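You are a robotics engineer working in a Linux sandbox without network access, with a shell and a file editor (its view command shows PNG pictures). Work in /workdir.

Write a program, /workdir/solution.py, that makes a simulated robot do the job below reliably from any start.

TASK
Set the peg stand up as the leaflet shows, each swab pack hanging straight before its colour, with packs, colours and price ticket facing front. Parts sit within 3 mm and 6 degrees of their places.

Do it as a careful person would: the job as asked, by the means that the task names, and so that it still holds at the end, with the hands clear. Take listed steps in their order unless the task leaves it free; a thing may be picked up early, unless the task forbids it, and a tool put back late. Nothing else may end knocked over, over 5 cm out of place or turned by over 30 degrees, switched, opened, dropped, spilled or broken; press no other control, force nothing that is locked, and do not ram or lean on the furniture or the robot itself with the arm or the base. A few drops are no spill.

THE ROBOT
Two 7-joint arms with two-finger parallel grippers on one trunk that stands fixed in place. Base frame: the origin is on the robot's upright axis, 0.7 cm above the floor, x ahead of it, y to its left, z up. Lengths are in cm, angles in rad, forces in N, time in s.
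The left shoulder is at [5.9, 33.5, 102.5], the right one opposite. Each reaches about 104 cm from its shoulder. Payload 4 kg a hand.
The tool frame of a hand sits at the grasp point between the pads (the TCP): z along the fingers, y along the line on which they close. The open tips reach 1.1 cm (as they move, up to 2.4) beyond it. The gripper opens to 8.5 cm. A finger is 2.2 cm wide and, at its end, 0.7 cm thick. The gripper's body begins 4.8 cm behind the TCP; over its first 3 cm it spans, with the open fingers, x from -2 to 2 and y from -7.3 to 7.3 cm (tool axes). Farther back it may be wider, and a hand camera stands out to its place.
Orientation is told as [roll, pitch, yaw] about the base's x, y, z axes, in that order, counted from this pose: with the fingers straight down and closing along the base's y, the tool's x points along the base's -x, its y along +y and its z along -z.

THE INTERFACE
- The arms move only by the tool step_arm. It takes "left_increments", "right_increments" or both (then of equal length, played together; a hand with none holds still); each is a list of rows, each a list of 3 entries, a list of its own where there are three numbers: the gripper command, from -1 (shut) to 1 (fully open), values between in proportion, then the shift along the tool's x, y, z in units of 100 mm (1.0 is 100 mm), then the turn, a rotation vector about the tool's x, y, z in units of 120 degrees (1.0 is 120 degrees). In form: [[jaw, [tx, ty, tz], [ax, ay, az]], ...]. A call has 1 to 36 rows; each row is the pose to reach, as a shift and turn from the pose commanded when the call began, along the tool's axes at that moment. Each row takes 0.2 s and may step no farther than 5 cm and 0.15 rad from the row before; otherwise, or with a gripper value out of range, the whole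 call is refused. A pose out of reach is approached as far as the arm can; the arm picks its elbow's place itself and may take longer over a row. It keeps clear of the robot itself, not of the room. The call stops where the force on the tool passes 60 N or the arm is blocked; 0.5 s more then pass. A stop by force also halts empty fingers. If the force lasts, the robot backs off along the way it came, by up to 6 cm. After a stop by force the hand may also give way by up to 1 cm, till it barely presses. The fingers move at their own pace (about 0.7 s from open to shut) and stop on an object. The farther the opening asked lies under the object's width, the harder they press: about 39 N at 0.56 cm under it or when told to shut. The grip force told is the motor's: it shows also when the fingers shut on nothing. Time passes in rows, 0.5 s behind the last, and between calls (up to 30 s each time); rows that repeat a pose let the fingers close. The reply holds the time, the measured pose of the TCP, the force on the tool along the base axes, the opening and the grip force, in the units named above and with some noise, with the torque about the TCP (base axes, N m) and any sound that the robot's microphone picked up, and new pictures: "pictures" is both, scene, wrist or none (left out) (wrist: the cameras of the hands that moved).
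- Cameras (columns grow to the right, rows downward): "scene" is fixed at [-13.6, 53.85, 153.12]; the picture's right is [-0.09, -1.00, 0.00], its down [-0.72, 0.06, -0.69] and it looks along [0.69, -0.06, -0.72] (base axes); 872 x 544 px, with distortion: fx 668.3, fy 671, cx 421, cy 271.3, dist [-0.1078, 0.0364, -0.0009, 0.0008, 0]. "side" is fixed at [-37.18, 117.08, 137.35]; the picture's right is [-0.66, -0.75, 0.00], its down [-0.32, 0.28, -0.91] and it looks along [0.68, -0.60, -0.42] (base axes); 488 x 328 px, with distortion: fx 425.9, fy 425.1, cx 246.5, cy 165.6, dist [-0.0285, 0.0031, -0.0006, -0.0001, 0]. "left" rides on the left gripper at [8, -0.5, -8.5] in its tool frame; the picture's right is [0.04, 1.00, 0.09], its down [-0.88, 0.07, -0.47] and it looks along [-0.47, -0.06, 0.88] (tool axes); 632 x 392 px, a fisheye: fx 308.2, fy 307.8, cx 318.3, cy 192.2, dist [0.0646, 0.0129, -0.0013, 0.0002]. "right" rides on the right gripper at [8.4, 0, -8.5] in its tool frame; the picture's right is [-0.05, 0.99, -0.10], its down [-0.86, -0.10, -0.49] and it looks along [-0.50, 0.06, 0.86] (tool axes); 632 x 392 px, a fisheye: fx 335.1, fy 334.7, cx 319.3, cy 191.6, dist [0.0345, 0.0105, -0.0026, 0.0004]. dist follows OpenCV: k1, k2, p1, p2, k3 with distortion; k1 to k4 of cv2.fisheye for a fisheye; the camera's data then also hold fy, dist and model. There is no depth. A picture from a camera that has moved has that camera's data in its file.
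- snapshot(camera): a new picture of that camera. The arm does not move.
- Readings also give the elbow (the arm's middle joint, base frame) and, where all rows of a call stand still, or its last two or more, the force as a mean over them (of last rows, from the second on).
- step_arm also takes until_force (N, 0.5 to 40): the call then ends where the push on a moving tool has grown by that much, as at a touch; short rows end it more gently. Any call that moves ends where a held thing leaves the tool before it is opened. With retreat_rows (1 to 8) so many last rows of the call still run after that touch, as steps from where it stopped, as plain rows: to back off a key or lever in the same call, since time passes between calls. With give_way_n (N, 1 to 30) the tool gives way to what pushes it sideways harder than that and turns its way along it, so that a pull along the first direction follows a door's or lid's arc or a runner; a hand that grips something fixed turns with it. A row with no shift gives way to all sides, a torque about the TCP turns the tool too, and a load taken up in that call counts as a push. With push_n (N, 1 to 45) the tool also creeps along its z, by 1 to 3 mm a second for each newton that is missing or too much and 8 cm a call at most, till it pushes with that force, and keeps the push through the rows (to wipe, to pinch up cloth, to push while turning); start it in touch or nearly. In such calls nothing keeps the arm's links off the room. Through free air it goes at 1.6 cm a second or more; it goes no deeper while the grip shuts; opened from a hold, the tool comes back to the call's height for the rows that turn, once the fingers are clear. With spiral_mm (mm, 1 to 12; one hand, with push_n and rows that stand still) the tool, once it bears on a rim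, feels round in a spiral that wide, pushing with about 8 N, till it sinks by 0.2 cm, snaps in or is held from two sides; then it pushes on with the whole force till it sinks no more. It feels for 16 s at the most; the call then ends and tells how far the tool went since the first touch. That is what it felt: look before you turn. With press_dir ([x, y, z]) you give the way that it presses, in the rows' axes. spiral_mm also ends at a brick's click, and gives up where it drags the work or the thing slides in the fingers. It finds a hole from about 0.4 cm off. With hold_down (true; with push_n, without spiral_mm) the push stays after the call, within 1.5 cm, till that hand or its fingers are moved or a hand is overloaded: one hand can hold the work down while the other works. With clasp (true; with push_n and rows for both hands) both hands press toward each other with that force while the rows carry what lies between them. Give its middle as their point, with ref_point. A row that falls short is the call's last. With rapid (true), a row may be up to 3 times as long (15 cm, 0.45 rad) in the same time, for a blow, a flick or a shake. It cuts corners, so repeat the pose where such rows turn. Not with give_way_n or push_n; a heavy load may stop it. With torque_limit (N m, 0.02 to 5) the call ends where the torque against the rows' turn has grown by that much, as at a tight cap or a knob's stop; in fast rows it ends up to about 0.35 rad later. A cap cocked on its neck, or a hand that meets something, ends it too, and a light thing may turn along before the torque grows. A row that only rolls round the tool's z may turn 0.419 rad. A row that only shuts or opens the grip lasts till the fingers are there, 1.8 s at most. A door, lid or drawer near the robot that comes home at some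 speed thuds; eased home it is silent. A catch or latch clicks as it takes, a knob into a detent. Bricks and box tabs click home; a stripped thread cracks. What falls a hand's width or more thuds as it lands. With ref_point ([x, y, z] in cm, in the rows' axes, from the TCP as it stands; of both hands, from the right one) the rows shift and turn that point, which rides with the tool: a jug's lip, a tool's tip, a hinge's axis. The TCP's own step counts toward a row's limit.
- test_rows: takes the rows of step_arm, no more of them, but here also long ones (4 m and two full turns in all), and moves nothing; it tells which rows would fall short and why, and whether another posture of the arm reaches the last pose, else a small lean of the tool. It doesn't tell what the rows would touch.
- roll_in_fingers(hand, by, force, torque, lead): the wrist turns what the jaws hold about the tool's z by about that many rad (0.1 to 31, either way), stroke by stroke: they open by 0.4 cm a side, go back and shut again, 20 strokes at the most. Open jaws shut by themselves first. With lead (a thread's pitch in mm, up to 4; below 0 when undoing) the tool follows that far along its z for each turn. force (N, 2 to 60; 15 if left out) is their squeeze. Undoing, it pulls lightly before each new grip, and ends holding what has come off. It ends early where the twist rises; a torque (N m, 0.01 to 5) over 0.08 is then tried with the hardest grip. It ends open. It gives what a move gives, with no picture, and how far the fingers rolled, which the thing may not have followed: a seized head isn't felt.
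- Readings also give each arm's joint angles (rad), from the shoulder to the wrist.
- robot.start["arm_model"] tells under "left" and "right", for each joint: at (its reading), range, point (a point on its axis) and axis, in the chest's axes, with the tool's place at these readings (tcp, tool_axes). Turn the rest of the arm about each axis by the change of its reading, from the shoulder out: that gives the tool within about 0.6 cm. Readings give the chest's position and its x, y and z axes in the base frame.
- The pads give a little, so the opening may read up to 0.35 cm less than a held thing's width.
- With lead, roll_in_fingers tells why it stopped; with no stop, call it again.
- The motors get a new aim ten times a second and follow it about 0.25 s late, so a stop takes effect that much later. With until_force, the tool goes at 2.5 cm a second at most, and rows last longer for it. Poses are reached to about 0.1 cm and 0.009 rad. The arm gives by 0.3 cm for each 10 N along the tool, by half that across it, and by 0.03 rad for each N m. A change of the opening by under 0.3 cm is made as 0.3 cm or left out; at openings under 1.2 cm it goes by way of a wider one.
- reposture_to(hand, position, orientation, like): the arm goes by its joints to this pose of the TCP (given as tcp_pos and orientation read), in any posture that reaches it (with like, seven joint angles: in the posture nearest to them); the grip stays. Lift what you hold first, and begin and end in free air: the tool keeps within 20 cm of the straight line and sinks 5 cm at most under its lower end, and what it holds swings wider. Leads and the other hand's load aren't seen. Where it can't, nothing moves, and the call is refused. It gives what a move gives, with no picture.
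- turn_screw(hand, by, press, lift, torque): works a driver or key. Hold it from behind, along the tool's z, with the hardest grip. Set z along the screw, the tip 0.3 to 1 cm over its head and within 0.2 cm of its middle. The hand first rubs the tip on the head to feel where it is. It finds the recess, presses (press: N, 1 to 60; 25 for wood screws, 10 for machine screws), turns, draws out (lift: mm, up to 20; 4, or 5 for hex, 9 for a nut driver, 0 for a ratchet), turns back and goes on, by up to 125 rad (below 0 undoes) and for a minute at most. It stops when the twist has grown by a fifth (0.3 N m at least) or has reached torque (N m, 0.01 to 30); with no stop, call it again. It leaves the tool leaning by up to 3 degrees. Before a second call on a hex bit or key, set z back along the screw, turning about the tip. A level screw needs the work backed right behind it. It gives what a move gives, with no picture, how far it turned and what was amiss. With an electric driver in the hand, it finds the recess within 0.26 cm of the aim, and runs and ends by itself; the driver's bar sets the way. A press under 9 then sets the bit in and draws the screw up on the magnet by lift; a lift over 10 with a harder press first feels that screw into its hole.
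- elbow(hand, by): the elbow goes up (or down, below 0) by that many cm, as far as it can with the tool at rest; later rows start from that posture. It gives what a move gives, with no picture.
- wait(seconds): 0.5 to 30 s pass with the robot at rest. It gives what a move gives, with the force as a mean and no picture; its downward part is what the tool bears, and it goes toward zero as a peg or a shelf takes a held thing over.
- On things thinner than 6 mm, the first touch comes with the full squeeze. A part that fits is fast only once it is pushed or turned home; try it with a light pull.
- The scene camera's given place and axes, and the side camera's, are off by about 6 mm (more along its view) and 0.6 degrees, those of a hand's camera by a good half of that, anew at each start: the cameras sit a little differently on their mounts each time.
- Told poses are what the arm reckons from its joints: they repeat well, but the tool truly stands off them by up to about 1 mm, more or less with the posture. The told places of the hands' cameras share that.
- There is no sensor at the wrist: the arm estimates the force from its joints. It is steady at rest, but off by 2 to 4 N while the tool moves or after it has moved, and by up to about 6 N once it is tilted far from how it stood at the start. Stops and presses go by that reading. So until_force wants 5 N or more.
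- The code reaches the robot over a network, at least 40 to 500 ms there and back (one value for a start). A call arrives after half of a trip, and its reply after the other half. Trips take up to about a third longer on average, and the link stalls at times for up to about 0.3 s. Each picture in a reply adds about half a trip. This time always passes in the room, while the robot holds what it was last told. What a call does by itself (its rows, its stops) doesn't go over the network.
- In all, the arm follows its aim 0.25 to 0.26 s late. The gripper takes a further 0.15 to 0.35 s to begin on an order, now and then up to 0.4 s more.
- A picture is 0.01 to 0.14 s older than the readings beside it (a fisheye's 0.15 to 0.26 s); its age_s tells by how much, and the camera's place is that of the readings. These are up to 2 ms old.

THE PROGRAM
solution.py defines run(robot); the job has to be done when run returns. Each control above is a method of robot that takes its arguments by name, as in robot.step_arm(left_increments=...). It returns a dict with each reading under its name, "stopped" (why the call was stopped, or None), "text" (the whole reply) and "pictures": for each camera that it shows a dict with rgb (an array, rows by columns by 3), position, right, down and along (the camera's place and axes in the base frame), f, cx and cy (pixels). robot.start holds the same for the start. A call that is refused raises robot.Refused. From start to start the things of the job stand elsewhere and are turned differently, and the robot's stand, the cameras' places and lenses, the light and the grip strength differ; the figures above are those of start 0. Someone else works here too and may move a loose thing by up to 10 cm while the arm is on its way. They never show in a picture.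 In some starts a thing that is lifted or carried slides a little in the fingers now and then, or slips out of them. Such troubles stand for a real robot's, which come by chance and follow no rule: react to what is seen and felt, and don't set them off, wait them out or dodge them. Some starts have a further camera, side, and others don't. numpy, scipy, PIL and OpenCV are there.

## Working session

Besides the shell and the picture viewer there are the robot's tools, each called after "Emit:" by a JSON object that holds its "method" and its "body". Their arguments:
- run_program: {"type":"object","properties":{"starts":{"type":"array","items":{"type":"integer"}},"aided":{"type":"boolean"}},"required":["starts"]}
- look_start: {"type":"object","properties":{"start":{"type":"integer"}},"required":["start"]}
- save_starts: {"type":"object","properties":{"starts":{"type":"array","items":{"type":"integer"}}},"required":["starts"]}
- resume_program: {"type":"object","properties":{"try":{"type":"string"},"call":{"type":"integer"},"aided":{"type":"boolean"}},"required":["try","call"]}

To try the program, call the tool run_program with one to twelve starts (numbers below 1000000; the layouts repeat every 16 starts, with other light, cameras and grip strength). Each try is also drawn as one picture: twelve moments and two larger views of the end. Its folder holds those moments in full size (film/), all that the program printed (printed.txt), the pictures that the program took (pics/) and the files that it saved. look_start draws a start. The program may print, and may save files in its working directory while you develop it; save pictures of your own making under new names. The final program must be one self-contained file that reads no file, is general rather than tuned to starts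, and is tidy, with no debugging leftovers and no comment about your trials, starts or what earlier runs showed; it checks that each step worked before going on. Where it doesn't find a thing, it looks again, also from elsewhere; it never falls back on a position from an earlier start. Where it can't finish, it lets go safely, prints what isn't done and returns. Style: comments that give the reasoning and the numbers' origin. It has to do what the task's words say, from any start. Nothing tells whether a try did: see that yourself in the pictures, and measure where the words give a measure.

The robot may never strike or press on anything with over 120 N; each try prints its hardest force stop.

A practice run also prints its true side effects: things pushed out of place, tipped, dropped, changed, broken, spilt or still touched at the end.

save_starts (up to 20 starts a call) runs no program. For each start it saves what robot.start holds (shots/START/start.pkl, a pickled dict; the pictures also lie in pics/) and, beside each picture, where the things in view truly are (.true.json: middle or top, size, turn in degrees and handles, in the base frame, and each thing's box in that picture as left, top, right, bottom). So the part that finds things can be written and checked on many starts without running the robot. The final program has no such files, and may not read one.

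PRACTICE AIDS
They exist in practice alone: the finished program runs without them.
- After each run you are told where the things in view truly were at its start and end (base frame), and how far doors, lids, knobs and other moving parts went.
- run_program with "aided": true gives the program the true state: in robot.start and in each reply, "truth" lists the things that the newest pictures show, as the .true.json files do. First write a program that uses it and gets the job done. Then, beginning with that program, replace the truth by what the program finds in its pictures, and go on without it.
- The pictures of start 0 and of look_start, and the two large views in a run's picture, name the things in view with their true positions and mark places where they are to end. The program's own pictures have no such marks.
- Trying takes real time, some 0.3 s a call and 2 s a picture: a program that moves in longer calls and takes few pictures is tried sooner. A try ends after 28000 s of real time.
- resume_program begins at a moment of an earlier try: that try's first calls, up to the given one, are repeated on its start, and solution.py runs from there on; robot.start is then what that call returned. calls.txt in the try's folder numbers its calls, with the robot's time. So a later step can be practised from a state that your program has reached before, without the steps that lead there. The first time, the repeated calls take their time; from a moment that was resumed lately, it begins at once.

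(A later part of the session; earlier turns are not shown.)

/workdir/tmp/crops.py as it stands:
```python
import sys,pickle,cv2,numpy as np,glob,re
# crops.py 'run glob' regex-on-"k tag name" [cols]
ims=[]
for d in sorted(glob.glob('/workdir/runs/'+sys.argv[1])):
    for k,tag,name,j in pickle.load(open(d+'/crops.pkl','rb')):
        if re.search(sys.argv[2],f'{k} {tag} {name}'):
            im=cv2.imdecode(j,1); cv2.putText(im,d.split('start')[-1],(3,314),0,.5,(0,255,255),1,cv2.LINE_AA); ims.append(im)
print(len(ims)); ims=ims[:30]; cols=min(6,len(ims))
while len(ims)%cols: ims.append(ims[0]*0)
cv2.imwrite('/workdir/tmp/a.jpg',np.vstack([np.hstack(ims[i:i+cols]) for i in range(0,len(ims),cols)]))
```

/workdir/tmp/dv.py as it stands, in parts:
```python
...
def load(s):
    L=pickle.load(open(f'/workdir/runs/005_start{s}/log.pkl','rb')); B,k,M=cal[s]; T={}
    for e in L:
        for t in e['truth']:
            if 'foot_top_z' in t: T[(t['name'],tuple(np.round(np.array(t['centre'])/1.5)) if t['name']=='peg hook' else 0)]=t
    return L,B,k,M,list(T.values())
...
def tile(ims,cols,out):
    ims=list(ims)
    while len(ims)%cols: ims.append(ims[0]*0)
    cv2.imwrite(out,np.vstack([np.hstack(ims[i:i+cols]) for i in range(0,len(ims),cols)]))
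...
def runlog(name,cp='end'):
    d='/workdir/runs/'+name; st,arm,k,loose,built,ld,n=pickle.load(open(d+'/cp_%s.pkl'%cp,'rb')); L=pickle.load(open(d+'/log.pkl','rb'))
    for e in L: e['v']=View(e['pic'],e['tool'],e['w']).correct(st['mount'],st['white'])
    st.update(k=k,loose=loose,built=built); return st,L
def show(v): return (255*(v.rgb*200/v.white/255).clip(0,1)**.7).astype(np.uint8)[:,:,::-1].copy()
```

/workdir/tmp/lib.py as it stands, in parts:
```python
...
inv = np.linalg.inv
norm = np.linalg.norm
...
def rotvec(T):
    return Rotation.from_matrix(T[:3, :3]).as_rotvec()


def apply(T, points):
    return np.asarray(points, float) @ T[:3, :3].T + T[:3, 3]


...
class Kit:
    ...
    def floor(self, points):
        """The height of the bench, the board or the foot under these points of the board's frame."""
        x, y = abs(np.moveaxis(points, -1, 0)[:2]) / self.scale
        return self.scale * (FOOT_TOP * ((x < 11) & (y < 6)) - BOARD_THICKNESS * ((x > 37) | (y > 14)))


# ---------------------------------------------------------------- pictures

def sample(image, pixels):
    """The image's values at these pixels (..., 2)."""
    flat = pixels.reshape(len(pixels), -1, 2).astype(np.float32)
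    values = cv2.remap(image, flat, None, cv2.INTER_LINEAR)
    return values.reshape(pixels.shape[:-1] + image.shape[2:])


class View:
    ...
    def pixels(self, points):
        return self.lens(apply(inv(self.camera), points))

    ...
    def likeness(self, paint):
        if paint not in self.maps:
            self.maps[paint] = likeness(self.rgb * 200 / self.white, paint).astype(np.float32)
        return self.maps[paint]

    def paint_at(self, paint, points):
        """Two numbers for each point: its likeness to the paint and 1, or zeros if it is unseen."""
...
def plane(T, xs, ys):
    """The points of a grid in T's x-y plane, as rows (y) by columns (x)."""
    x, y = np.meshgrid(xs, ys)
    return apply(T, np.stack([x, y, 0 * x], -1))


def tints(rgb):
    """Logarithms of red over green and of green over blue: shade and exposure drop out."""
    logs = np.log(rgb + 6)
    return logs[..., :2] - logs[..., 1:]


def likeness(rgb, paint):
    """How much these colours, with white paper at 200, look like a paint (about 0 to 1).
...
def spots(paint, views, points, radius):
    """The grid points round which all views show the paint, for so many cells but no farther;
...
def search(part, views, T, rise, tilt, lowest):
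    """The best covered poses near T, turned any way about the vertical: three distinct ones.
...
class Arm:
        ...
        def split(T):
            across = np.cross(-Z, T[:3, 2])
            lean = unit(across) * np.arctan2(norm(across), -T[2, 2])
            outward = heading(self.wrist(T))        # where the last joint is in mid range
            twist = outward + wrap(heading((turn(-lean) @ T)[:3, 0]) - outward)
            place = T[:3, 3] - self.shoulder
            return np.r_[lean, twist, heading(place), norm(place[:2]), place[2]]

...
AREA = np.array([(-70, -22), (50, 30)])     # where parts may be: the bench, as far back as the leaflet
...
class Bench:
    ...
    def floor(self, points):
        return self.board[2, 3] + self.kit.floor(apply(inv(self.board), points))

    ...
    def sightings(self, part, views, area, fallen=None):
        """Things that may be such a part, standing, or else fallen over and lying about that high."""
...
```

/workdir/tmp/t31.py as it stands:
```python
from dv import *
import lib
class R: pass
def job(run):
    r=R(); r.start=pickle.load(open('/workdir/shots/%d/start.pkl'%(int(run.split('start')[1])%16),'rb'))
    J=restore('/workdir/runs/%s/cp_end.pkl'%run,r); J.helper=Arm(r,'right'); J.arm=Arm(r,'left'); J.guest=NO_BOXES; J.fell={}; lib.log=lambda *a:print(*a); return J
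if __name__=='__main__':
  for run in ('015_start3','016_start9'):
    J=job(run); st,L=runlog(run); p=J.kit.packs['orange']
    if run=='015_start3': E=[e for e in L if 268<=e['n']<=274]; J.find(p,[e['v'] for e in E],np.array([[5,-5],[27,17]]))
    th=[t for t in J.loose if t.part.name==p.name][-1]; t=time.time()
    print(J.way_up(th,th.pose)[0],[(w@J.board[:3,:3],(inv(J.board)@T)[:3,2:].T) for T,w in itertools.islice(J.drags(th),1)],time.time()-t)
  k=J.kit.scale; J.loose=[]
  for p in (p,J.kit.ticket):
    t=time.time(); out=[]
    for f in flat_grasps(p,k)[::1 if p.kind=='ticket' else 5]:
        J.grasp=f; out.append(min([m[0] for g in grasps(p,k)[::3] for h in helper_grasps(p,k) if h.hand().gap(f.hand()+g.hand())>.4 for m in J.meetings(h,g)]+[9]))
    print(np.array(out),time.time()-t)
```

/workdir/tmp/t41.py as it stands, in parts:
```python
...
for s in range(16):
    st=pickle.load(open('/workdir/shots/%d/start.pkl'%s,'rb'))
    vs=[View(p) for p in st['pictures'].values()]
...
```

Emit:
{"method": "run_program", "body": {"starts": [96,97,98,99,100,101,102,103], "aided": true}}

```text
start 96: the program ran to its end; ended at 1113 s after 580 calls; force stops 0; side effects: none; picture: runs/025_start96/film.png
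truly, at the start (base frame, cm): back panel middle [43.6, 68.6, 81.6], turned 131.0 degrees; peg hook middle [32.4, 43.4, 74.1], turned -29.0 degrees; blue swab pack middle [59.1, 24.1, 77.7], turned -49.0 degrees; peg hook middle [30.5, 68.1, 74.1], turned 130.0 degrees; green swab pack middle [72.3, 20.5, 77.7], turned -49.0 degrees; peg hook middle [51.3, 26.4, 74.1], turned 63.0 degrees; orange swab pack middle [70.3, 34.0, 77.7], turned -49.0 degrees; price ticket middle [38.0, 63.7, 74.1], turned 131.0 degrees; stand foot middle [52.8, 43.7, 73.5], turned -49.0 degrees; peg stand board middle [52.8, 43.7, 73.0], turned -49.0 degrees
truly, at the end (base frame, cm): back panel middle [55.5, 45.9, 82.2], turned -49.0 degrees; peg hook middle [57.9, 39.3, 90.0], turned -49.0 degrees; blue swab pack middle [48.8, 48.6, 84.5], turned -49.0 degrees; peg hook middle [53.6, 44.2, 90.0], turned -49.0 degrees; green swab pack middle [53.1, 43.7, 84.5], turned -49.0 degrees; peg hook middle [49.3, 49.1, 90.0], turned -49.0 degrees; orange swab pack middle [57.4, 38.8, 84.5], turned -48.0 degrees; price ticket middle [49.3, 40.5, 75.3], turned -49.0 degrees; stand foot middle [52.9, 43.6, 73.5], turned -49.0 degrees; peg stand board middle [52.8, 43.7, 73.0], turned -49.0 degrees
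hook: the arm stopped in row 8 (left hand): the held thing left the tool; the commanded pose is now the measured one
ticket: the arm did not get over its goal
green pack: it is not seen at its place
green pack: it was not found
The peg stand is set up.

start 97: the program ran to its end; ended at 835 s after 382 calls; force stops 0; side effects: none; picture: runs/025_start97/film.png
truly, at the start (base frame, cm): back panel middle [39.8, 78.0, 82.1], turned 133.0 degrees; peg hook middle [37.6, 53.8, 74.7], turned -165.0 degrees; blue swab pack middle [58.3, 34.7, 78.3], turned -48.0 degrees; peg hook middle [24.1, 74.8, 74.7], turned 154.0 degrees; green swab pack middle [71.2, 31.2, 78.3], turned -48.0 degrees; peg hook middle [31.6, 57.4, 74.7], turned -35.0 degrees; orange swab pack middle [69.2, 44.4, 78.3], turned -48.0 degrees; price ticket middle [37.2, 73.2, 74.8], turned 132.0 degrees; stand foot middle [52.0, 53.8, 74.1], turned -48.0 degrees; peg stand board middle [52.0, 53.8, 73.7], turned -48.0 degrees
truly, at the end (base frame, cm): back panel middle [54.4, 56.0, 82.7], turned -48.0 degrees; peg hook middle [48.3, 59.2, 90.4], turned -48.0 degrees; blue swab pack middle [47.8, 58.8, 85.0], turned -48.0 degrees; peg hook middle [56.8, 49.6, 90.4], turned -48.0 degrees; green swab pack middle [52.1, 53.9, 85.0], turned -48.0 degrees; peg hook middle [52.6, 54.4, 90.4], turned -48.0 degrees; orange swab pack middle [56.3, 49.2, 85.0], turned -47.0 degrees; price ticket middle [48.4, 50.6, 76.0], turned -48.0 degrees; stand foot middle [52.0, 53.8, 74.1], turned -48.0 degrees; peg stand board middle [52.0, 53.8, 73.7], turned -48.0 degrees; peg stand leaflet middle [86.2, 63.3, 85.3], turned -56.0 degrees
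hook: the fingers did not close on it
The peg stand is set up.

start 98: the program ran to its end; ended at 375 s after 150 calls; force stops 0; side effects: none; picture: runs/025_start98/film.png
truly, at the start (base frame, cm): back panel middle [38.3, 74.0, 81.3], turned 136.0 degrees; peg hook middle [28.3, 52.4, 73.9], turned 47.0 degrees; blue swab pack middle [56.8, 32.0, 77.5], turned -44.0 degrees; peg hook middle [26.8, 62.3, 74.7], turned -44.0 degrees; green swab pack middle [69.8, 29.4, 77.5], turned -44.0 degrees; peg hook middle [31.4, 46.3, 72.2], turned -15.0 degrees; orange swab pack middle [66.9, 42.4, 77.5], turned -44.0 degrees; price ticket middle [33.2, 68.8, 74.0], turned 136.0 degrees; stand foot middle [49.2, 50.5, 73.3], turned -44.0 degrees; peg stand board middle [49.2, 50.5, 72.9], turned -44.0 degrees
truly, at the end (base frame, cm): back panel middle [38.3, 74.0, 81.3], turned 136.0 degrees; peg hook middle [28.3, 52.4, 73.9], turned 47.0 degrees; blue swab pack middle [56.8, 32.0, 77.5], turned -44.0 degrees; peg hook middle [26.8, 62.3, 74.7], turned -44.0 degrees; green swab pack middle [69.8, 29.4, 77.5], turned -44.0 degrees; peg hook middle [31.4, 46.3, 72.2], turned -15.0 degrees; orange swab pack middle [66.9, 42.4, 77.5], turned -44.0 degrees; price ticket middle [33.2, 68.8, 74.0], turned 136.0 degrees
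panel: it was not found
panel: it was not found
Not done: blue pack, green pack, hook, orange pack, panel, ticket

start 99: the program ran to its end; ended at 659 s after 334 calls; force stops 0; side effects: none; picture: runs/025_start99/film.png
truly, at the start (base frame, cm): back panel middle [46.5, 70.4, 80.8], turned 129.0 degrees; peg hook middle [23.4, 73.1, 72.8], turned -164.0 degrees; blue swab pack middle [59.7, 28.1, 77.1], turned -51.0 degrees; peg hook middle [64.6, 50.0, 73.7], turned 19.0 degrees; green swab pack middle [72.0, 24.3, 77.1], turned -51.0 degrees; peg hook middle [44.7, 35.2, 73.7], turned -23.0 degrees; orange swab pack middle [70.6, 37.0, 77.1], turned -51.0 degrees; price ticket middle [41.0, 66.0, 73.8], turned 129.0 degrees; stand foot middle [54.4, 46.7, 73.1], turned -51.0 degrees; peg stand board middle [54.4, 46.7, 72.7], turned -51.0 degrees
truly, at the end (base frame, cm): back panel middle [56.9, 48.7, 81.3], turned -50.0 degrees; peg hook middle [51.2, 52.0, 88.7], turned -50.0 degrees; blue swab pack middle [50.7, 51.6, 83.5], turned -51.0 degrees; peg hook middle [55.1, 47.2, 88.7], turned -50.0 degrees; green swab pack middle [54.6, 46.7, 83.5], turned -50.0 degrees; peg hook middle [59.0, 42.5, 88.7], turned -50.0 degrees; orange swab pack middle [58.5, 42.0, 83.5], turned -49.0 degrees; price ticket middle [51.0, 43.8, 74.9], turned -50.0 degrees; stand foot middle [54.5, 46.7, 73.1], turned -50.0 degrees; peg stand board middle [54.4, 46.7, 72.7], turned -51.0 degrees
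The peg stand is set up.

start 100: the program ran to its end; ended at 693 s after 349 calls; force stops 0; side effects: none; picture: runs/025_start100/film.png
truly, at the start (base frame, cm): back panel middle [42.0, 76.1, 83.0], turned 131.0 degrees; peg hook middle [25.6, 78.2, 75.4], turned 159.0 degrees; blue swab pack middle [57.6, 31.3, 79.1], turned -48.0 degrees; peg hook middle [25.5, 60.7, 75.4], turned 1.0 degrees; green swab pack middle [70.8, 27.6, 79.1], turned -49.0 degrees; peg hook middle [36.4, 57.1, 75.4], turned -66.0 degrees; orange swab pack middle [68.9, 41.2, 79.1], turned -49.0 degrees; price ticket middle [36.4, 71.2, 75.5], turned 131.0 degrees; stand foot middle [51.3, 51.1, 74.8], turned -49.0 degrees; peg stand board middle [51.3, 51.1, 74.4], turned -49.0 degrees
truly, at the end (base frame, cm): back panel middle [53.9, 53.3, 83.6], turned -49.0 degrees; peg hook middle [56.3, 46.7, 91.5], turned -49.0 degrees; blue swab pack middle [47.1, 56.1, 86.0], turned -49.0 degrees; peg hook middle [52.0, 51.6, 91.5], turned -49.0 degrees; green swab pack middle [51.5, 51.1, 86.0], turned -49.0 degrees; peg hook middle [47.7, 56.5, 91.5], turned -49.0 degrees; orange swab pack middle [55.8, 46.3, 86.0], turned -49.0 degrees; price ticket middle [47.7, 47.9, 76.7], turned -49.0 degrees; stand foot middle [51.3, 51.0, 74.8], turned -49.0 degrees; peg stand board middle [51.3, 51.0, 74.4], turned -49.0 degrees
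The peg stand is set up.

start 101: the program ran to its end; ended at 757 s after 370 calls; force stops 0; side effects: none; picture: runs/025_start101/film.png
truly, at the start (base frame, cm): back panel middle [48.1, 71.9, 82.3], turned 129.0 degrees; peg hook middle [32.4, 72.9, 74.6], turned 24.0 degrees; blue swab pack middle [61.3, 29.7, 78.7], turned -51.0 degrees; peg hook middle [31.2, 51.8, 73.5], turned -73.0 degrees; green swab pack middle [73.5, 25.8, 78.7], turned -51.0 degrees; peg hook middle [63.4, 56.0, 75.2], turned -148.0 degrees; orange swab pack middle [72.1, 38.5, 78.7], turned -51.0 degrees; price ticket middle [42.7, 67.4, 75.3], turned 129.0 degrees; stand foot middle [56.0, 48.2, 74.7], turned -51.0 degrees; peg stand board middle [56.0, 48.2, 74.2], turned -51.0 degrees
truly, at the end (base frame, cm): back panel middle [58.5, 50.2, 82.9], turned -51.0 degrees; peg hook middle [60.6, 43.9, 90.2], turned -51.0 degrees; blue swab pack middle [52.2, 53.0, 85.1], turned -51.0 degrees; peg hook middle [52.8, 53.4, 90.2], turned -51.0 degrees; green swab pack middle [56.1, 48.3, 85.1], turned -50.0 degrees; peg hook middle [56.6, 48.7, 90.2], turned -51.0 degrees; orange swab pack middle [60.0, 43.5, 85.1], turned -50.0 degrees; price ticket middle [52.5, 45.3, 76.4], turned -51.0 degrees; stand foot middle [56.0, 48.1, 74.7], turned -51.0 degrees; peg stand board middle [56.0, 48.2, 74.2], turned -51.0 degrees; peg stand leaflet middle [91.4, 57.4, 85.9], turned -53.0 degrees
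hook: it is no longer where it was seen
ticket: the arm did not get over its goal
The peg stand is set up.

start 102: the program ran to its end; ended at 1051 s after 495 calls; force stops 0; side effects: none; picture: runs/025_start102/film.png
truly, at the start (base frame, cm): back panel middle [48.8, 72.9, 82.0], turned 129.0 degrees; peg hook middle [34.7, 81.5, 73.0], turned -70.0 degrees; blue swab pack middle [62.3, 29.7, 78.3], turned -51.0 degrees; peg hook middle [26.6, 69.2, 74.7], turned -112.0 degrees; green swab pack middle [74.8, 25.7, 78.3], turned -51.0 degrees; peg hook middle [39.4, 43.7, 73.0], turned -67.0 degrees; orange swab pack middle [73.4, 38.8, 78.3], turned -51.0 degrees; price ticket middle [43.3, 68.4, 74.8], turned 129.0 degrees; stand foot middle [56.9, 48.7, 74.2], turned -51.0 degrees; peg stand board middle [56.9, 48.7, 73.7], turned -51.0 degrees
truly, at the end (base frame, cm): back panel middle [59.3, 50.7, 82.6], turned -51.0 degrees; peg hook middle [53.4, 53.9, 90.1], turned -51.0 degrees; blue swab pack middle [52.9, 53.6, 84.8], turned -51.0 degrees; peg hook middle [57.3, 49.2, 90.1], turned -51.0 degrees; green swab pack middle [56.8, 48.7, 84.8], turned -51.0 degrees; peg hook middle [61.4, 44.2, 90.1], turned -51.0 degrees; orange swab pack middle [60.9, 43.8, 84.8], turned -51.0 degrees; price ticket middle [44.5, 50.8, 73.4], turned 129.0 degrees; stand foot middle [56.9, 48.7, 74.2], turned -51.0 degrees; peg stand board middle [56.9, 48.7, 73.7], turned -51.0 degrees
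ticket: the arm stopped in row 17 (left hand): the held thing left the tool; the commanded pose is now the measured one
ticket: the fingers did not close on it
ticket: the fingers did not close on it
ticket: the fingers did not close on it
ticket: the fingers did not close on it
ticket: the fingers did not close on it
ticket: the fingers did not close on it
ticket: the fingers did not close on it
ticket: the fingers did not close on it
ticket: the fingers did not close on it
Not done: ticket

start 103: the program ran to its end; ended at 590 s after 276 calls; force stops 0; side effects: none; picture: runs/025_start103/film.png
truly, at the start (base frame, cm): back panel middle [36.6, 71.6, 81.4], turned 136.0 degrees; peg hook middle [16.3, 59.8, 73.4], turned -179.0 degrees; blue swab pack middle [55.5, 30.3, 77.7], turned -44.0 degrees; peg hook middle [32.4, 48.6, 74.1], turned -53.0 degrees; green swab pack middle [68.4, 27.9, 77.7], turned -44.0 degrees; peg hook middle [23.2, 77.8, 72.4], turned -111.0 degrees; orange swab pack middle [65.4, 40.7, 77.7], turned -44.0 degrees; price ticket middle [31.6, 66.4, 74.2], turned 136.0 degrees; stand foot middle [47.7, 48.5, 73.5], turned -44.0 degrees; peg stand board middle [47.7, 48.5, 73.1], turned -44.0 degrees
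truly, at the end (base frame, cm): back panel middle [50.0, 50.9, 82.0], turned -44.0 degrees; peg hook middle [53.0, 44.8, 89.6], turned -43.0 degrees; blue swab pack middle [55.5, 30.3, 77.7], turned -44.0 degrees; peg hook middle [32.4, 48.6, 74.1], turned -53.0 degrees; green swab pack middle [68.4, 27.9, 77.7], turned -44.0 degrees; peg hook middle [43.8, 53.5, 89.6], turned -44.0 degrees; orange swab pack middle [65.4, 40.7, 77.7], turned -44.0 degrees; price ticket middle [31.6, 66.4, 74.2], turned 136.0 degrees
hook: it was not found
hook: it was not found
Not done: blue pack, green pack, hook, orange pack, ticket
```

```bash
cd /workdir; python3 tmp/fin.py '025*'; grep -E "foot|found|touch" runs/025_start98/dbg.txt | head -11 | cut -c1-170; grep -E "found hook" runs/025_start103/dbg.txt | head -5| cut -c1-170; cd tmp; cat > t49.py <<'E'
from dv import *
ims=[]
for run,c,paint in (('025_start98',(38.3,74,88),'white'),('025_start103',(32.4,48.6,74.1),'black')):
    st,L=runlog(run); c=np.array([c]); print(st['white'])
    for e in sorted(L[:6],key=lambda e:norm(e['v'].pixels(c)[0]-(316,140)))[:2]:
        v=e['v']; p=v.pixels(c)[0]; h=150 if paint=='white' else 60; k=150/h; A=np.array([[k,0,k*(h-p[0])],[0,k,k*(h-p[1])]])
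        ims+=[cv2.warpAffine(i,A,(300,300)) for i in (show(v),np.dstack([v.likeness(paint)*255]*3).astype(np.uint8))]
        col=sample(v.rgb*200/v.white,p[None]); print(col,tints(col))
tile(ims,4,'a.jpg')
E
python3 t49.py
```

```text
025_start100  ba(0,0,0;y0 t0) ho(1,-1,-1;y0 t3) ho(0,-1,-1;y0 t3) ho(-1,0,-1;y0 t3) bl(0,-1,-1;y0 t5) gr(1,0,-1;y0 t5) or(-1,1,-1;y0 t5) pr(0,0,-1;y0 t3) 
       pa:T0.0e ho:e ho:e ho:e pa: bl:t gr:t or:t ti:T-0.1e pa: bl: gr: or:
025_start101  ba(0,0,0;y0 t0) ho(1,-1,-2;y0 t3) ho(-1,-1,-2;y0 t3) ho(0,0,-2;y0 t3) bl(0,-1,-2;y0 t5) gr(-1,0,-2;y1 t5) or(-1,0,-2;y1 t5) pr(0,0,-2;y0 t0) 
       pa:T-0.1e ho:! ho:eee ho:e ho:e pa: bl:t gr:t or:t ti:! ti:T-0.1e pa: bl: gr: or:
025_start102  ba(0,-2,0;y0 t1) ho(0,-1,-2;y0 t3) ho(-1,-1,-2;y0 t3) ho(-1,-1,-2;y0 t3) bl(0,-2,-2;y0 t6) gr(-1,-3,-2;y0 t5) or(0,-2,-2;y0 t6) pr-- 
       pa:T-0.0e ho:e ho:RRe ho:e pa: bl:t gr:t or:t ti:! ti:! ti:! ti:! ti:! pa: bl: gr: or: ti:! ti:! ti:! ti:! ti:!
025_start103  ba(0,0,0;y0 t0) ho(1,0,-1;y0 t0) ho(0,0,-1;y1 t0) bl-- gr-- or-- pr-- 
       pa:T-0.1e ho:e ho:ee ho:! pa: ho:!
025_start96  ba(0,0,0;y0 t0) ho(0,-1,-2;y0 t3) ho(0,-1,-2;y0 t3) ho(0,-1,-2;y0 t3) bl(1,0,-2;y0 t5) gr(1,0,-2;y0 t5) or(0,0,-2;y1 t6) pr(0,0,-2;y0 t0) 
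       pa:T-0.0e ho:e ho:! ho:e ho:e pa: bl:t gr:t or:t ti:! ti:T-0.1e pa: ho: bl: gr:! gr:! or: gr:t pa: bl: gr: or:
025_start97  ba(0,-1,1;y0 t0) ho(-1,-1,0;y0 t3) ho(0,-1,0;y0 t3) ho(-1,-2,0;y0 t3) bl(-1,0,0;y0 t5) gr(0,-1,0;y0 t5) or(-1,-1,0;y1 t5) pr(0,-2,0;y0 t4) 
       pa:T0.4e ho:e ho:! ho:e ho:e pa: bl:t gr:t or:t ti:T0.0e pa: bl: gr: or:
025_start98  ba-- bl-- gr-- or-- pr-- 
       pa:! pa:!
025_start99  ba(0,-1,0;y1 t0) ho(0,-1,-1;y1 t3) ho(0,-2,-1;y1 t3) ho(-1,-1,-1;y1 t3) bl(0,-1,-1;y0 t5) gr(1,-1,-1;y1 t5) or(0,-1,-1;y2 t5) pr(0,-1,-1;y1 t0) 
       pa:T-0.1be ho:e ho:e ho:e pa: bl:t gr:t or:t ti:T-0.0be pa: bl: gr: or:
[14 24s] foot [-0.265 -1.316  0.192 -0.007  0.001  0.497  0.27   0.122 -0.003 -0.007  0.01 ] 0.564 0.971 [49.086 50.287 72.682] -45.386
[14 24s] #0 found orange pack m0.15 [18.05  8.12  0.65] [ 7.7 -2.6 -1.2] 0.591 [0.15, 0.15, 0.15] ERR [-0.34 -0.43  1.12] yaw -47/-44.0 tilt 8/0
[14 24s] #1 found ticket m0.10 [-23.53   1.45   0.01] [ 0.1 -0.   0.2] 0.526 [0.1, 0.09, 0.09] ERR [ 0.8  -0.25  0.63] yaw -45/136.0 tilt 0/0
[14 24s] #2 found hook m0.08 [ -6.68 -14.     1.3 ] [ 76.4  63.1 -75.9] 0.484 [0.08, 0.08, 0.08] ERR [ 0.2  -0.02  1.76] yaw -82/-15.0 tilt 89/90
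[24 69s] foot [-0.099  0.126 -0.457  0.016 -0.008  0.281 -0.405  0.353 -0.005 -0.002 -0.005] 0.726 0.963 [49.107 50.446 72.225] -44.463
[28 81s] touch True -0.173 [-0.9  0.6  0.1]
[30 84s] foot [-0.009  0.001  0.007  0.     0.001  0.276 -0.402  0.504 -0.004 -0.001 -0.006] 0.704 0.964 [49.101 50.452 72.059] -44.442
[57 123s] #3 found blue pack m0.11 [18.37 -7.18 -0.01] [0.1 0.  0.2] 0.635 [0.11, 0.1, 0.09] ERR [-0.04 -0.08 -0.05] yaw -44/-44.0 tilt 0/0
[57 123s] #4 found green pack m0.12 [29.56 -0.97 -0.75] [-5.3 -0.8 -0. ] 0.71 [0.12, 0.09, 0.08] ERR [-0.04 -0.6  -0.76] yaw -44/-44.0 tilt 5/0
[57 123s] #5 found orange pack m0.31 [18.28  7.34 -0.03] [ 0.7 -0.   0.1] 0.85 [0.31, 0.26, 0.25] ERR [-0.07 -0.11 -0.08] yaw -44/-44.0 tilt 1/0
[57 123s] #6 found ticket m0.08 [ 28.45 -17.52   0.04] [  -0.4 -132.3 -121.8] 0.661 [0.08, 0.08, 0.08] ERR [ 52.65 -17.57  -2.06] yaw 136/136.0 tilt 95/0
[14 26s] #5 found hook m0.24 [-28.99 -15.09  -0.68] [  -3.     2.9 -135.1] 0.691 [0.24, 0.23, 0.15] ERR [0.01 0.06 0.2 ] yaw -179/-179.0 tilt 3/2
[14 26s] #6 found hook m0.23 [-36.85   1.61   0.16] [-119.1   14.7  117.4] 0.737 [0.24, 0.23, 0.15] ERR [0.05 0.11 0.12] yaw 9/-111.0 tilt 91/90
[72 153s] #16 found hook m0.24 [-36.88   1.6    0.24] [-120.    15.3  116.3] 0.621 [0.24, 0.1, 0.08] ERR [-0.    0.06  0.11] yaw -17/-111.0 tilt 92/90
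[106 222s] #25 found hook m0.26 [-28.92 -15.05  -0.81] [  -2.4    2.4 -134.2] 0.641 [0.26] ERR [ 0.01  0.04 -0.03] yaw -178/-179.0 tilt 3/2
[254.41 252.03 237.67]
[[129.63 114.1  108.41]] [[0.12 0.05]]
[[200.11 201.19 209.  ]] [[-0.01 -0.04]]
[229.15 214.39 196.37]
[[83.74 79.04 82.81]] [[ 0.05 -0.04]]
[[179.71 172.47 166.89]] [[0.04 0.03]]
```

View /workdir/tmp/a.jpg

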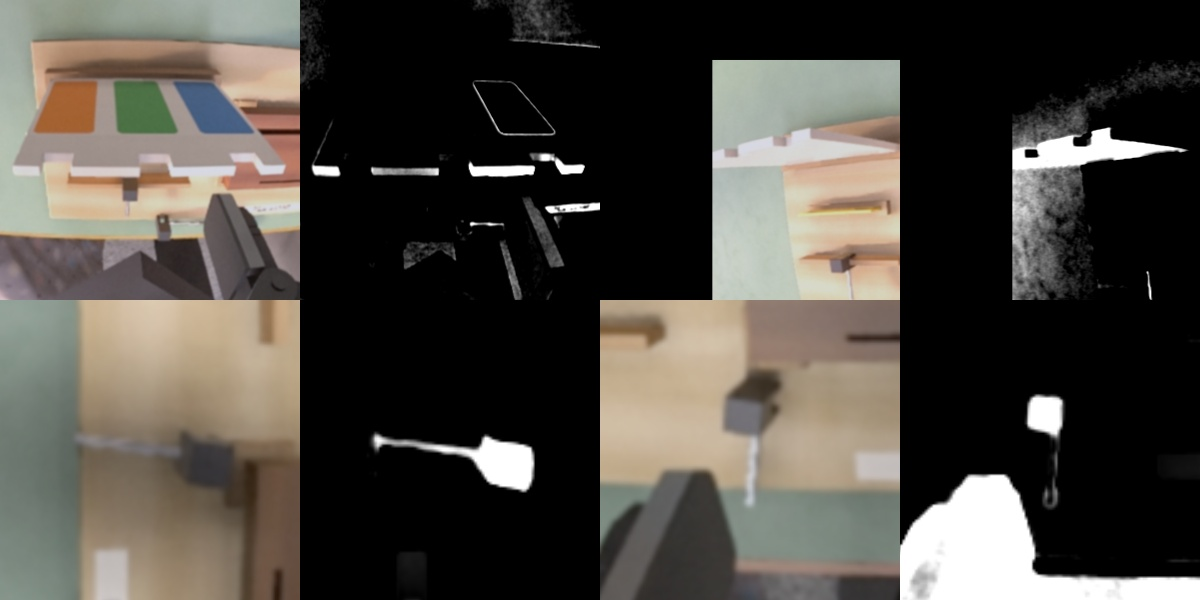

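```bash
cd /workdir/tmp; cat > t50.py <<'E'
from t31 import *
run='025_start103'; J=job(run); st,L=runlog(run); lib.report=lambda *a:None; p=J.kit.hook; J.loose=[]; J.built=[]
V=[e['v'] for e in L[:6]]
grid = plane(np.eye(4), *(np.arange(*ends, .4) for ends in AREA.T)); grid[..., 2] = J.kit.floor(grid) + 1.35
print(apply(inv(J.board),spots('black',V,apply(J.board,grid),1.5)).round()[:14,:2].tolist(), apply(inv(J.board),(32.4,48.6,74.1)))
for x in sorted(J.sightings(p,V,np.array([(-22,-16),(-5,0)])),key=lambda x:-x.merit)[:4]: print(x.merit,x.dev[0],apply(inv(J.board),x.middle),np.degrees(rotvec(x.pose)))
import glob
for d in sorted(glob.glob('/workdir/runs/025*')):
    st,L=runlog(d.split('/')[-1]); label = plane(st['board'], *st['k'] * np.linspace((-5, -12.8), (5, -11.4), 20).T).reshape(-1, 3); wood=plane(st['board'],np.arange(12,15),np.arange(-3,3)).reshape(-1,3)
    print(d[-3:],st['white'].round(),*['%s%s'%(np.quantile(sample(e['v'].rgb,e['v'].pixels(label)),.8,axis=0).astype(int).tolist(),'' if e['v'].paint_at('white',label)[:,1].mean()>.8 else '?') for e in L[:6]])
E
python3 t50.py
```

```text
[[-39.0, 2.0], [-29.0, -15.0], [-21.0, -21.0], [-14.0, -21.0], [-40.0, -21.0], [-35.0, -20.0], [-32.0, -21.0], [-1.0, -21.0], [2.0, -21.0], [28.0, -20.0], [22.0, -21.0], [-6.0, -21.0], [8.0, -21.0], [38.0, -21.0]] [-11.18 -10.47   1.84]
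0.17329115396423772 0.6273428299617337 [-10.76  -8.11   1.94] [ -0.71   0.22 -53.45]
0.06205800673750688 0.43550856143000816 [-10.64  -7.97   0.98] [ 81.12 158.31   2.67]
0.053960302078369264 0.400735382106087 [-9.83 -8.3   1.2 ] [ 42.79  82.59 -46.21]
0.038854383848292304 0.3495749846233178 [-11.75  -7.89   1.27] [-38.84 -83.43 -37.59]
100 [232. 222. 222.] [190, 171, 171] [0, 0, 0]? [235, 228, 230] [197, 178, 179] [232, 222, 226] [227, 207, 211]
101 [236. 227. 206.] [220, 206, 185] [80, 79, 80] [232, 224, 201]? [216, 201, 178] [246, 238, 218] [232, 220, 199]
102 [220. 193. 196.] [176, 154, 155] [0, 0, 0]? [224, 198, 200] [215, 186, 188] [232, 208, 213] [201, 177, 183]
103 [229. 214. 196.] [226, 205, 182] [0, 0, 0]? [222, 207, 188] [209, 185, 167] [252, 236, 213] [230, 207, 187]
t96 [242. 231. 207.] [234, 218, 195] [82, 80, 84]? [226, 212, 185]? [252, 243, 215] [246, 232, 207] [231, 218, 197]
t97 [230. 219. 203.] [193, 178, 162] [0, 0, 0]? [233, 221, 207] [168, 158, 147] [250, 244, 229] [187, 177, 166]
t98 [254. 252. 238.] [254, 246, 231] [254, 250, 229]? [254, 253, 242] [254, 253, 242] [254, 247, 230] [254, 252, 239]
t99 [227. 227. 209.] [195, 192, 173] [0, 0, 0]? [244, 247, 233] [193, 189, 172] [227, 229, 216] [199, 198, 186]
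```

Emit:
{"method": "save_starts", "body": {"starts": [200,201,202,203,204,205,206,207,208,209,210,211,212,213,214,215,216,217,218,219]}}

```text
shots/200: start.pkl, pics/000_scene.true.json, pics/000_right.true.json, pics/000_left.true.json, pics/000_side.true.json
shots/201: start.pkl, pics/000_scene.true.json, pics/000_right.true.json, pics/000_left.true.json, pics/000_side.true.json
shots/202: start.pkl, pics/000_scene.true.json, pics/000_right.true.json, pics/000_left.true.json, pics/000_side.true.json
shots/203: start.pkl, pics/000_scene.true.json, pics/000_right.true.json, pics/000_left.true.json, pics/000_side.true.json
shots/204: start.pkl, pics/000_scene.true.json, pics/000_right.true.json, pics/000_left.true.json, pics/000_side.true.json
shots/205: start.pkl, pics/000_scene.true.json, pics/000_right.true.json, pics/000_left.true.json, pics/000_side.true.json
shots/206: start.pkl, pics/000_scene.true.json, pics/000_right.true.json, pics/000_left.true.json, pics/000_side.true.json
shots/207: start.pkl, pics/000_scene.true.json, pics/000_right.true.json, pics/000_left.true.json, pics/000_side.true.json
shots/208: start.pkl, pics/000_scene.true.json, pics/000_right.true.json, pics/000_left.true.json, pics/000_side.true.json
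shots/209: start.pkl, pics/000_scene.true.json, pics/000_right.true.json, pics/000_left.true.json, pics/000_side.true.json
shots/210: start.pkl, pics/000_scene.true.json, pics/000_right.true.json, pics/000_left.true.json, pics/000_side.true.json
shots/211: start.pkl, pics/000_scene.true.json, pics/000_right.true.json, pics/000_left.true.json, pics/000_side.true.json
shots/212: start.pkl, pics/000_scene.true.json, pics/000_right.true.json, pics/000_left.true.json, pics/000_side.true.json
shots/213: start.pkl, pics/000_scene.true.json, pics/000_right.true.json, pics/000_left.true.json, pics/000_side.true.json
shots/214: start.pkl, pics/000_scene.true.json, pics/000_right.true.json, pics/000_left.true.json, pics/000_side.true.json
shots/215: start.pkl, pics/000_scene.true.json, pics/000_right.true.json, pics/000_left.true.json, pics/000_side.true.json
shots/216: start.pkl, pics/000_scene.true.json, pics/000_right.true.json, pics/000_left.true.json, pics/000_side.true.json
shots/217: start.pkl, pics/000_scene.true.json, pics/000_right.true.json, pics/000_left.true.json, pics/000_side.true.json
shots/218: start.pkl, pics/000_scene.true.json, pics/000_right.true.json, pics/000_left.true.json, pics/000_side.true.json
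shots/219: start.pkl, pics/000_scene.true.json, pics/000_right.true.json, pics/000_left.true.json, pics/000_side.true.json
```

```bash
cd /workdir/tmp; cat > t51.py <<'E'
from dv import *
import glob
R=[]
for d in glob.glob('/workdir/shots/*'):
    im=pickle.load(open(d+'/start.pkl','rb'))['pictures']['left']['rgb']; im=np.asarray(im); f=im.astype(np.float32); g=f.mean(2)
    R.append((np.quantile(g,.9),(f.max(2)>=252).mean(),np.median(abs(g-cv2.blur(g,(3,3)))),np.quantile(abs(cv2.Laplacian(cv2.GaussianBlur(g,(0,0),.6),-1)),.998),int(d.split('/')[-1]),im))
R.sort(key=lambda r:r[0]); A=np.array([r[:5] for r in R]); print(np.quantile(A,(0,.05,.25,.5,.75,.95,1),axis=0).T[:4])
S=R[:4]+R[-4:]+sorted(R,key=lambda r:r[3])[:2]+sorted(R,key=lambda r:r[2])[-2:]; ims=[]
for r in S:
    im=cv2.resize(r[5][:,:,::-1],None,fx=.5,fy=.5,interpolation=cv2.INTER_AREA); cv2.putText(im,str(r[4]),(3,14),0,.5,(0,0,255),1); ims.append(im)
tile(ims,4,'a.jpg')
E
python3 t51.py
```

```text
[[136.   155.   173.33 185.67 198.25 225.   230.  ]
 [  0.     0.     0.     0.     0.01   0.1    0.15]
 [  0.44   0.5    0.63   0.93   1.19   1.38   1.48]
 [ 24.05  25.6   33.08  41.79  52.03  63.6   70.71]]
```

View /workdir/tmp/a.jpg

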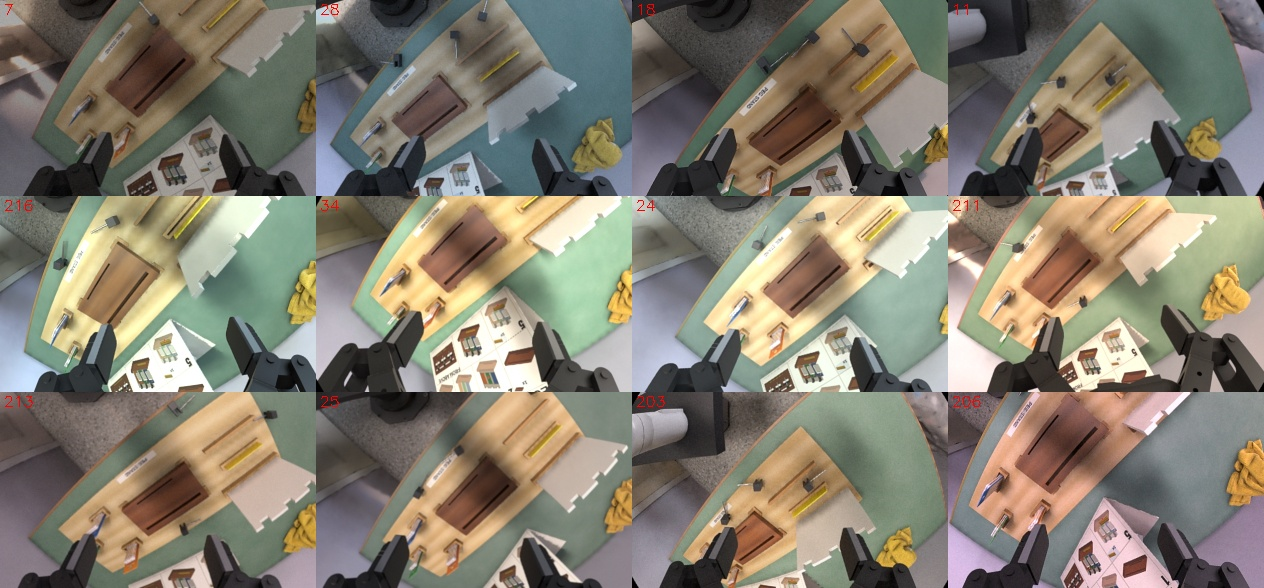

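```bash
cd /workdir/tmp; cat > t52.py <<'E'
from dv import *
import glob
for d in sorted(glob.glob('/workdir/runs/025*')+glob.glob('/workdir/runs/022*')):
    st,L=runlog(d.split('/')[-1]); label = plane(st['board'], *st['k'] * np.linspace((-5, -12.8), (5, -11.4), 20).T).reshape(-1, 3); wood=plane(st['board'],np.arange(-30,30),np.arange(-12,12)).reshape(-1,3)
    V=[e['v'] for e in L[:6]]
    def cols(P): return np.concatenate([sample(v.rgb,v.pixels(P))[v.paint_at('white',P)[:,1]>.9] for v in V])
    c=cols(label); u=c[c.max(1)<245]; w=cols(wood); wu=w[w.max(1)<250]
    print(d[-3:],tints(st['white']),np.median(tints(u),0),len(u),len(c),'wood',np.median(tints(wu),0)-np.median(tints(u),0),round(len(wu)/len(w),2),np.median(w,0)/st['white'])
E
python3 t52.py; cd ..; grep -B7 -A3 "did not get over" runs/025_start{96,101}/dbg.txt | cut -d- -f2- | cut -c1-200 | grep -v '^ '
```

```text
rt0 [0.08 0.  ] [ 0.11 -0.02] 1656 1915 wood [0.14 0.25] 0.92 [0.8  0.67 0.52]
rt1 [0.02 0.04] [0.01 0.  ] 1902 1902 wood [0.11 0.25] 1.0 [0.77 0.7  0.55]
t11 [0.03 0.02] [ 0.02 -0.01] 1998 2034 wood [0.1  0.22] 1.0 [0.77 0.7  0.58]
rt2 [0.05 0.08] [0.06 0.08] 1924 1943 wood [0.1  0.21] 1.0 [0.75 0.67 0.53]
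rt3 [0.09 0.03] [ 0.09 -0.01] 2041 2150 wood [0.12 0.24] 1.0 [0.79 0.69 0.55]
rt5 [0.03 0.03] [0.06 0.03] 1736 1797 wood [0.11 0.17] 0.99 [0.84 0.72 0.59]
100 [ 0.05 -0.  ] [ 0.08 -0.03] 1943 1975 wood [0.11 0.2 ] 1.0 [0.79 0.69 0.57]
101 [0.04 0.1 ] [0.05 0.08] 2140 2239 wood [0.12 0.24] 1.0 [0.79 0.69 0.54]
102 [ 0.12 -0.01] [ 0.13 -0.03] 1923 1928 wood [0.1  0.24] 1.0 [0.73 0.66 0.52]
103 [0.06 0.09] [0.1  0.08] 1727 1919 wood [0.12 0.23] 0.96 [0.82 0.7  0.54]
t96 [0.05 0.11] [0.06 0.09] 1592 1886 wood [0.11 0.24] 0.95 [0.8  0.71 0.55]
t97 [0.05 0.07] [0.04 0.05] 1751 1917 wood [0.09 0.18] 1.0 [0.74 0.68 0.57]
t98 [0.01 0.06] [0.09 0.04] 672 2147 wood [0.23 0.21] 0.56 [0.95 0.72 0.57]
t99 [-0.    0.08] [-0.    0.06] 1848 1935 wood [0.11 0.16] 1.0 [0.85 0.77 0.67]
[354 690s] #89 found ticket m0.57 [-24.81   1.94  -0.01] [   0.    -0.  -179.8] 0.885 [0.57, 0.56, 0.56] ERR [0.03 0.01 0.  ] yaw 131/131.0 tilt 0/0
[354 690s] plan [1.868 1.601 1.332   inf   inf   inf] 
[354 690s] chosen 0 4.459 None
[358 703s] #90 hover ticket m1.00 [-24.81   1.96  -0.01] [   0.    -0.  -179.9] 0.919 [0.769] 2.0 [ 0.011  0.012 -0.003] ERR [ 0.03  0.03 -0.  ] yaw 131/131.0 tilt 0/0
[360 707s] gripped 0.29 0.298 [-1.6  0.1  0.3]
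[362 709s] #91 load ticket m0.85 [-24.87   1.9    3.04] [   0.1   -0.3 -179.8] [-0.01  0.05 -0.17] [-0.1 -0.  -0. ] 0 0.29 ERR [ 0.03  0.05 -0.05] yaw 131/131.0 tilt 0/0
runs/025_start96/dbg.txt:[364 720s] TROUBLE ticket the arm did not get over its goal
[365 721s] ===== ticket 1
[368 727s] #92 base foot m1.00 [ 0.05 -0.04 -0.  ] [ 0.  -0.   0.1] 0.891 ERR [ 0.09  0.04 -0.08] yaw -49/-49.0 tilt 0/0
[371 732s]    >> stopped in row 17 (left hand): the force on the to []
-
[307 614s] #86 found ticket m0.59 [-23.37   1.86  -0.01] [   0.1    0.2 -180. ] 0.9 [0.59, 0.59, 0.59] ERR [-0.11 -0.07 -0.05] yaw 129/129.0 tilt 0/0
[307 614s] plan [2.006 1.783 1.63    inf   inf   inf] 
[307 614s] chosen 0 4.819 None
[311 626s] #87 hover ticket m1.00 [-23.37   1.86  -0.01] [   0.1    0.2 -180. ] 0.965 [0.748] 2.0 [ 0.007 -0.     0.005] ERR [-0.1  -0.07 -0.04] yaw 129/129.0 tilt 0/0
[313 630s] gripped 0.28 0.281 [0.4 0.3 0.8]
[315 632s] #88 load ticket m0.90 [-23.3    1.85   2.93] [ -0.6  -0.4 180. ] [-0.01  0.03 -0.14] [-0.   0.4 -0. ] 0 0.28 ERR [-0.05 -0.08 -0.1 ] yaw 129/129.0 tilt 0/0
runs/025_start101/dbg.txt:[317 644s] TROUBLE ticket the arm did not get over its goal
[318 645s] ===== ticket 1
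[321 651s] #89 base foot m1.00 [0.03 0.05 0.  ] [ 0. -0.  0.] 0.962 ERR [ 0.01 -0.03 -0.09] yaw -51/-51.0 tilt 0/0
[324 657s]    >> stopped in row 17 (left hand): the force on the to []
```

```bash
cd /workdir; grep -E "review (green|panel|hook)|TROUBLE" runs/025_start96/dbg.txt | tail -9 | cut -c1-170; grep -E "grazed|gripped|hover" runs/025_start102/dbg.txt | tail -3 | cut -c1-170; grep -h -A1 grazed runs/02[01]*/dbg.txt | cut -c1-80 | head -8; grep -h "review .* pack" runs/025*/dbg.txt | python3 -c "
import sys,re
S={}
for l in sys.stdin: S.setdefault(l.split()[4],[]).append(float(re.search(r'\] ([\d.]+) \[',l).group(1)))
for k in S: print(k,sorted(S[k]))"; python3 tmp/crops.py 025_start96 'review.*green'
```

```text
[401 788s] #100 review panel m1.00 [0.08 3.45 0.75] [0.2 0.  0.6] 0.605 [0.257] [-0.01  0.01  0.15] [0.2 0.  0.4] ERR [0.   0.01 0.12] yaw -48/-49.0 tilt 0/0
[405 799s] #102 review hook m1.00 [ 6.56  3.46 16.11] [ 1.9  0.1 -0.3] 0.584 [0.384] [-0.07  0.01 -0.13] [ 1.7  0.1 -0.7] ERR [-0.08  0.05  0.04] yaw -49/-49.0 tilt 2/3
[414 814s] #106 review green pack m1.00 [0.1  1.27 6.87] [ 4.8 -0.1  1.6] 0.228 [0.303] [-0.01  0.04 -0.01] [-0.2  0.   1.6] ERR [-0.03 -0.02 -0.02] yaw -47/-49.0 tilt 5/
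[418 820s] #108 review green pack m1.00 [0.19 1.37 6.89] [ 5.  -0.1 -0.5] 0.214 [0.282] [0.09 0.07 0.  ] [ 0.  -0.1 -0.5] ERR [0.02 0.05 0.  ] yaw -49/-49.0 tilt 5/5
[418 820s] TROUBLE green pack it is not seen at its place
[490 951s] TROUBLE green pack it was not found
[553 1059s] #122 review green pack m1.00 [0.11 1.14 6.88] [ 4.7 -0.   0.5] 0.337 [0.273] [ 0.01  0.1  -0.04] [-0.3 -0.   0.5] ERR [-0.05 -0.01 -0.  ] yaw -48/-49.0 tilt 5
[566 1089s] #125 review panel m1.00 [0.11 3.47 0.76] [ 0.4 -0.   0.6] 0.64 [0.248] [0.01 0.03 0.16] [ 0.4 -0.   0.3] ERR [0.03 0.02 0.12] yaw -48/-49.0 tilt 0/0
[574 1104s] #129 review green pack m1.00 [0.02 1.25 6.93] [ 4.8 -0.   1.1] 0.324 [0.293] [-0.07  0.07 -0.01] [-0.2  0.   1.1] ERR [-0.12 -0.05  0.05] yaw -48/-49.0 tilt 5
[487 1036s] #116 hover ticket m1.00 [-9.51 -6.32  0.95] [101.5  -0.3   0.8] 0.957 [0.764] 2.0 [ 0.042  0.033 -0.013] ERR [0.03 0.03 0.06] yaw -50/130.0 tilt 102/79
[488 1043s] grazed [ 0.075 -0.075  0.015]
[490 1046s] gripped 3.24 3.829 [0.9 0.3 1.2]
[440 803s] grazed [0.021 0.003 0.777]
[441 804s] gripped 3.79 3.847 [-5.4 -1.1  5.3]
--
[503 944s] grazed [ 0.11  -0.013  0.671]
[504 945s] gripped 3.79 3.847 [-0.3  0.3  0.8]
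blue [0.329, 0.375, 0.395, 0.398, 0.402, 0.425, 0.428, 0.437, 0.44, 0.449, 0.455, 0.465, 0.471]
green [0.214, 0.228, 0.311, 0.324, 0.327, 0.33, 0.337, 0.351, 0.352, 0.361, 0.373, 0.379, 0.387, 0.392, 0.4]
orange [0.374, 0.397, 0.4, 0.407, 0.407, 0.409, 0.413, 0.418, 0.421, 0.421, 0.422, 0.441, 0.466]
10
```

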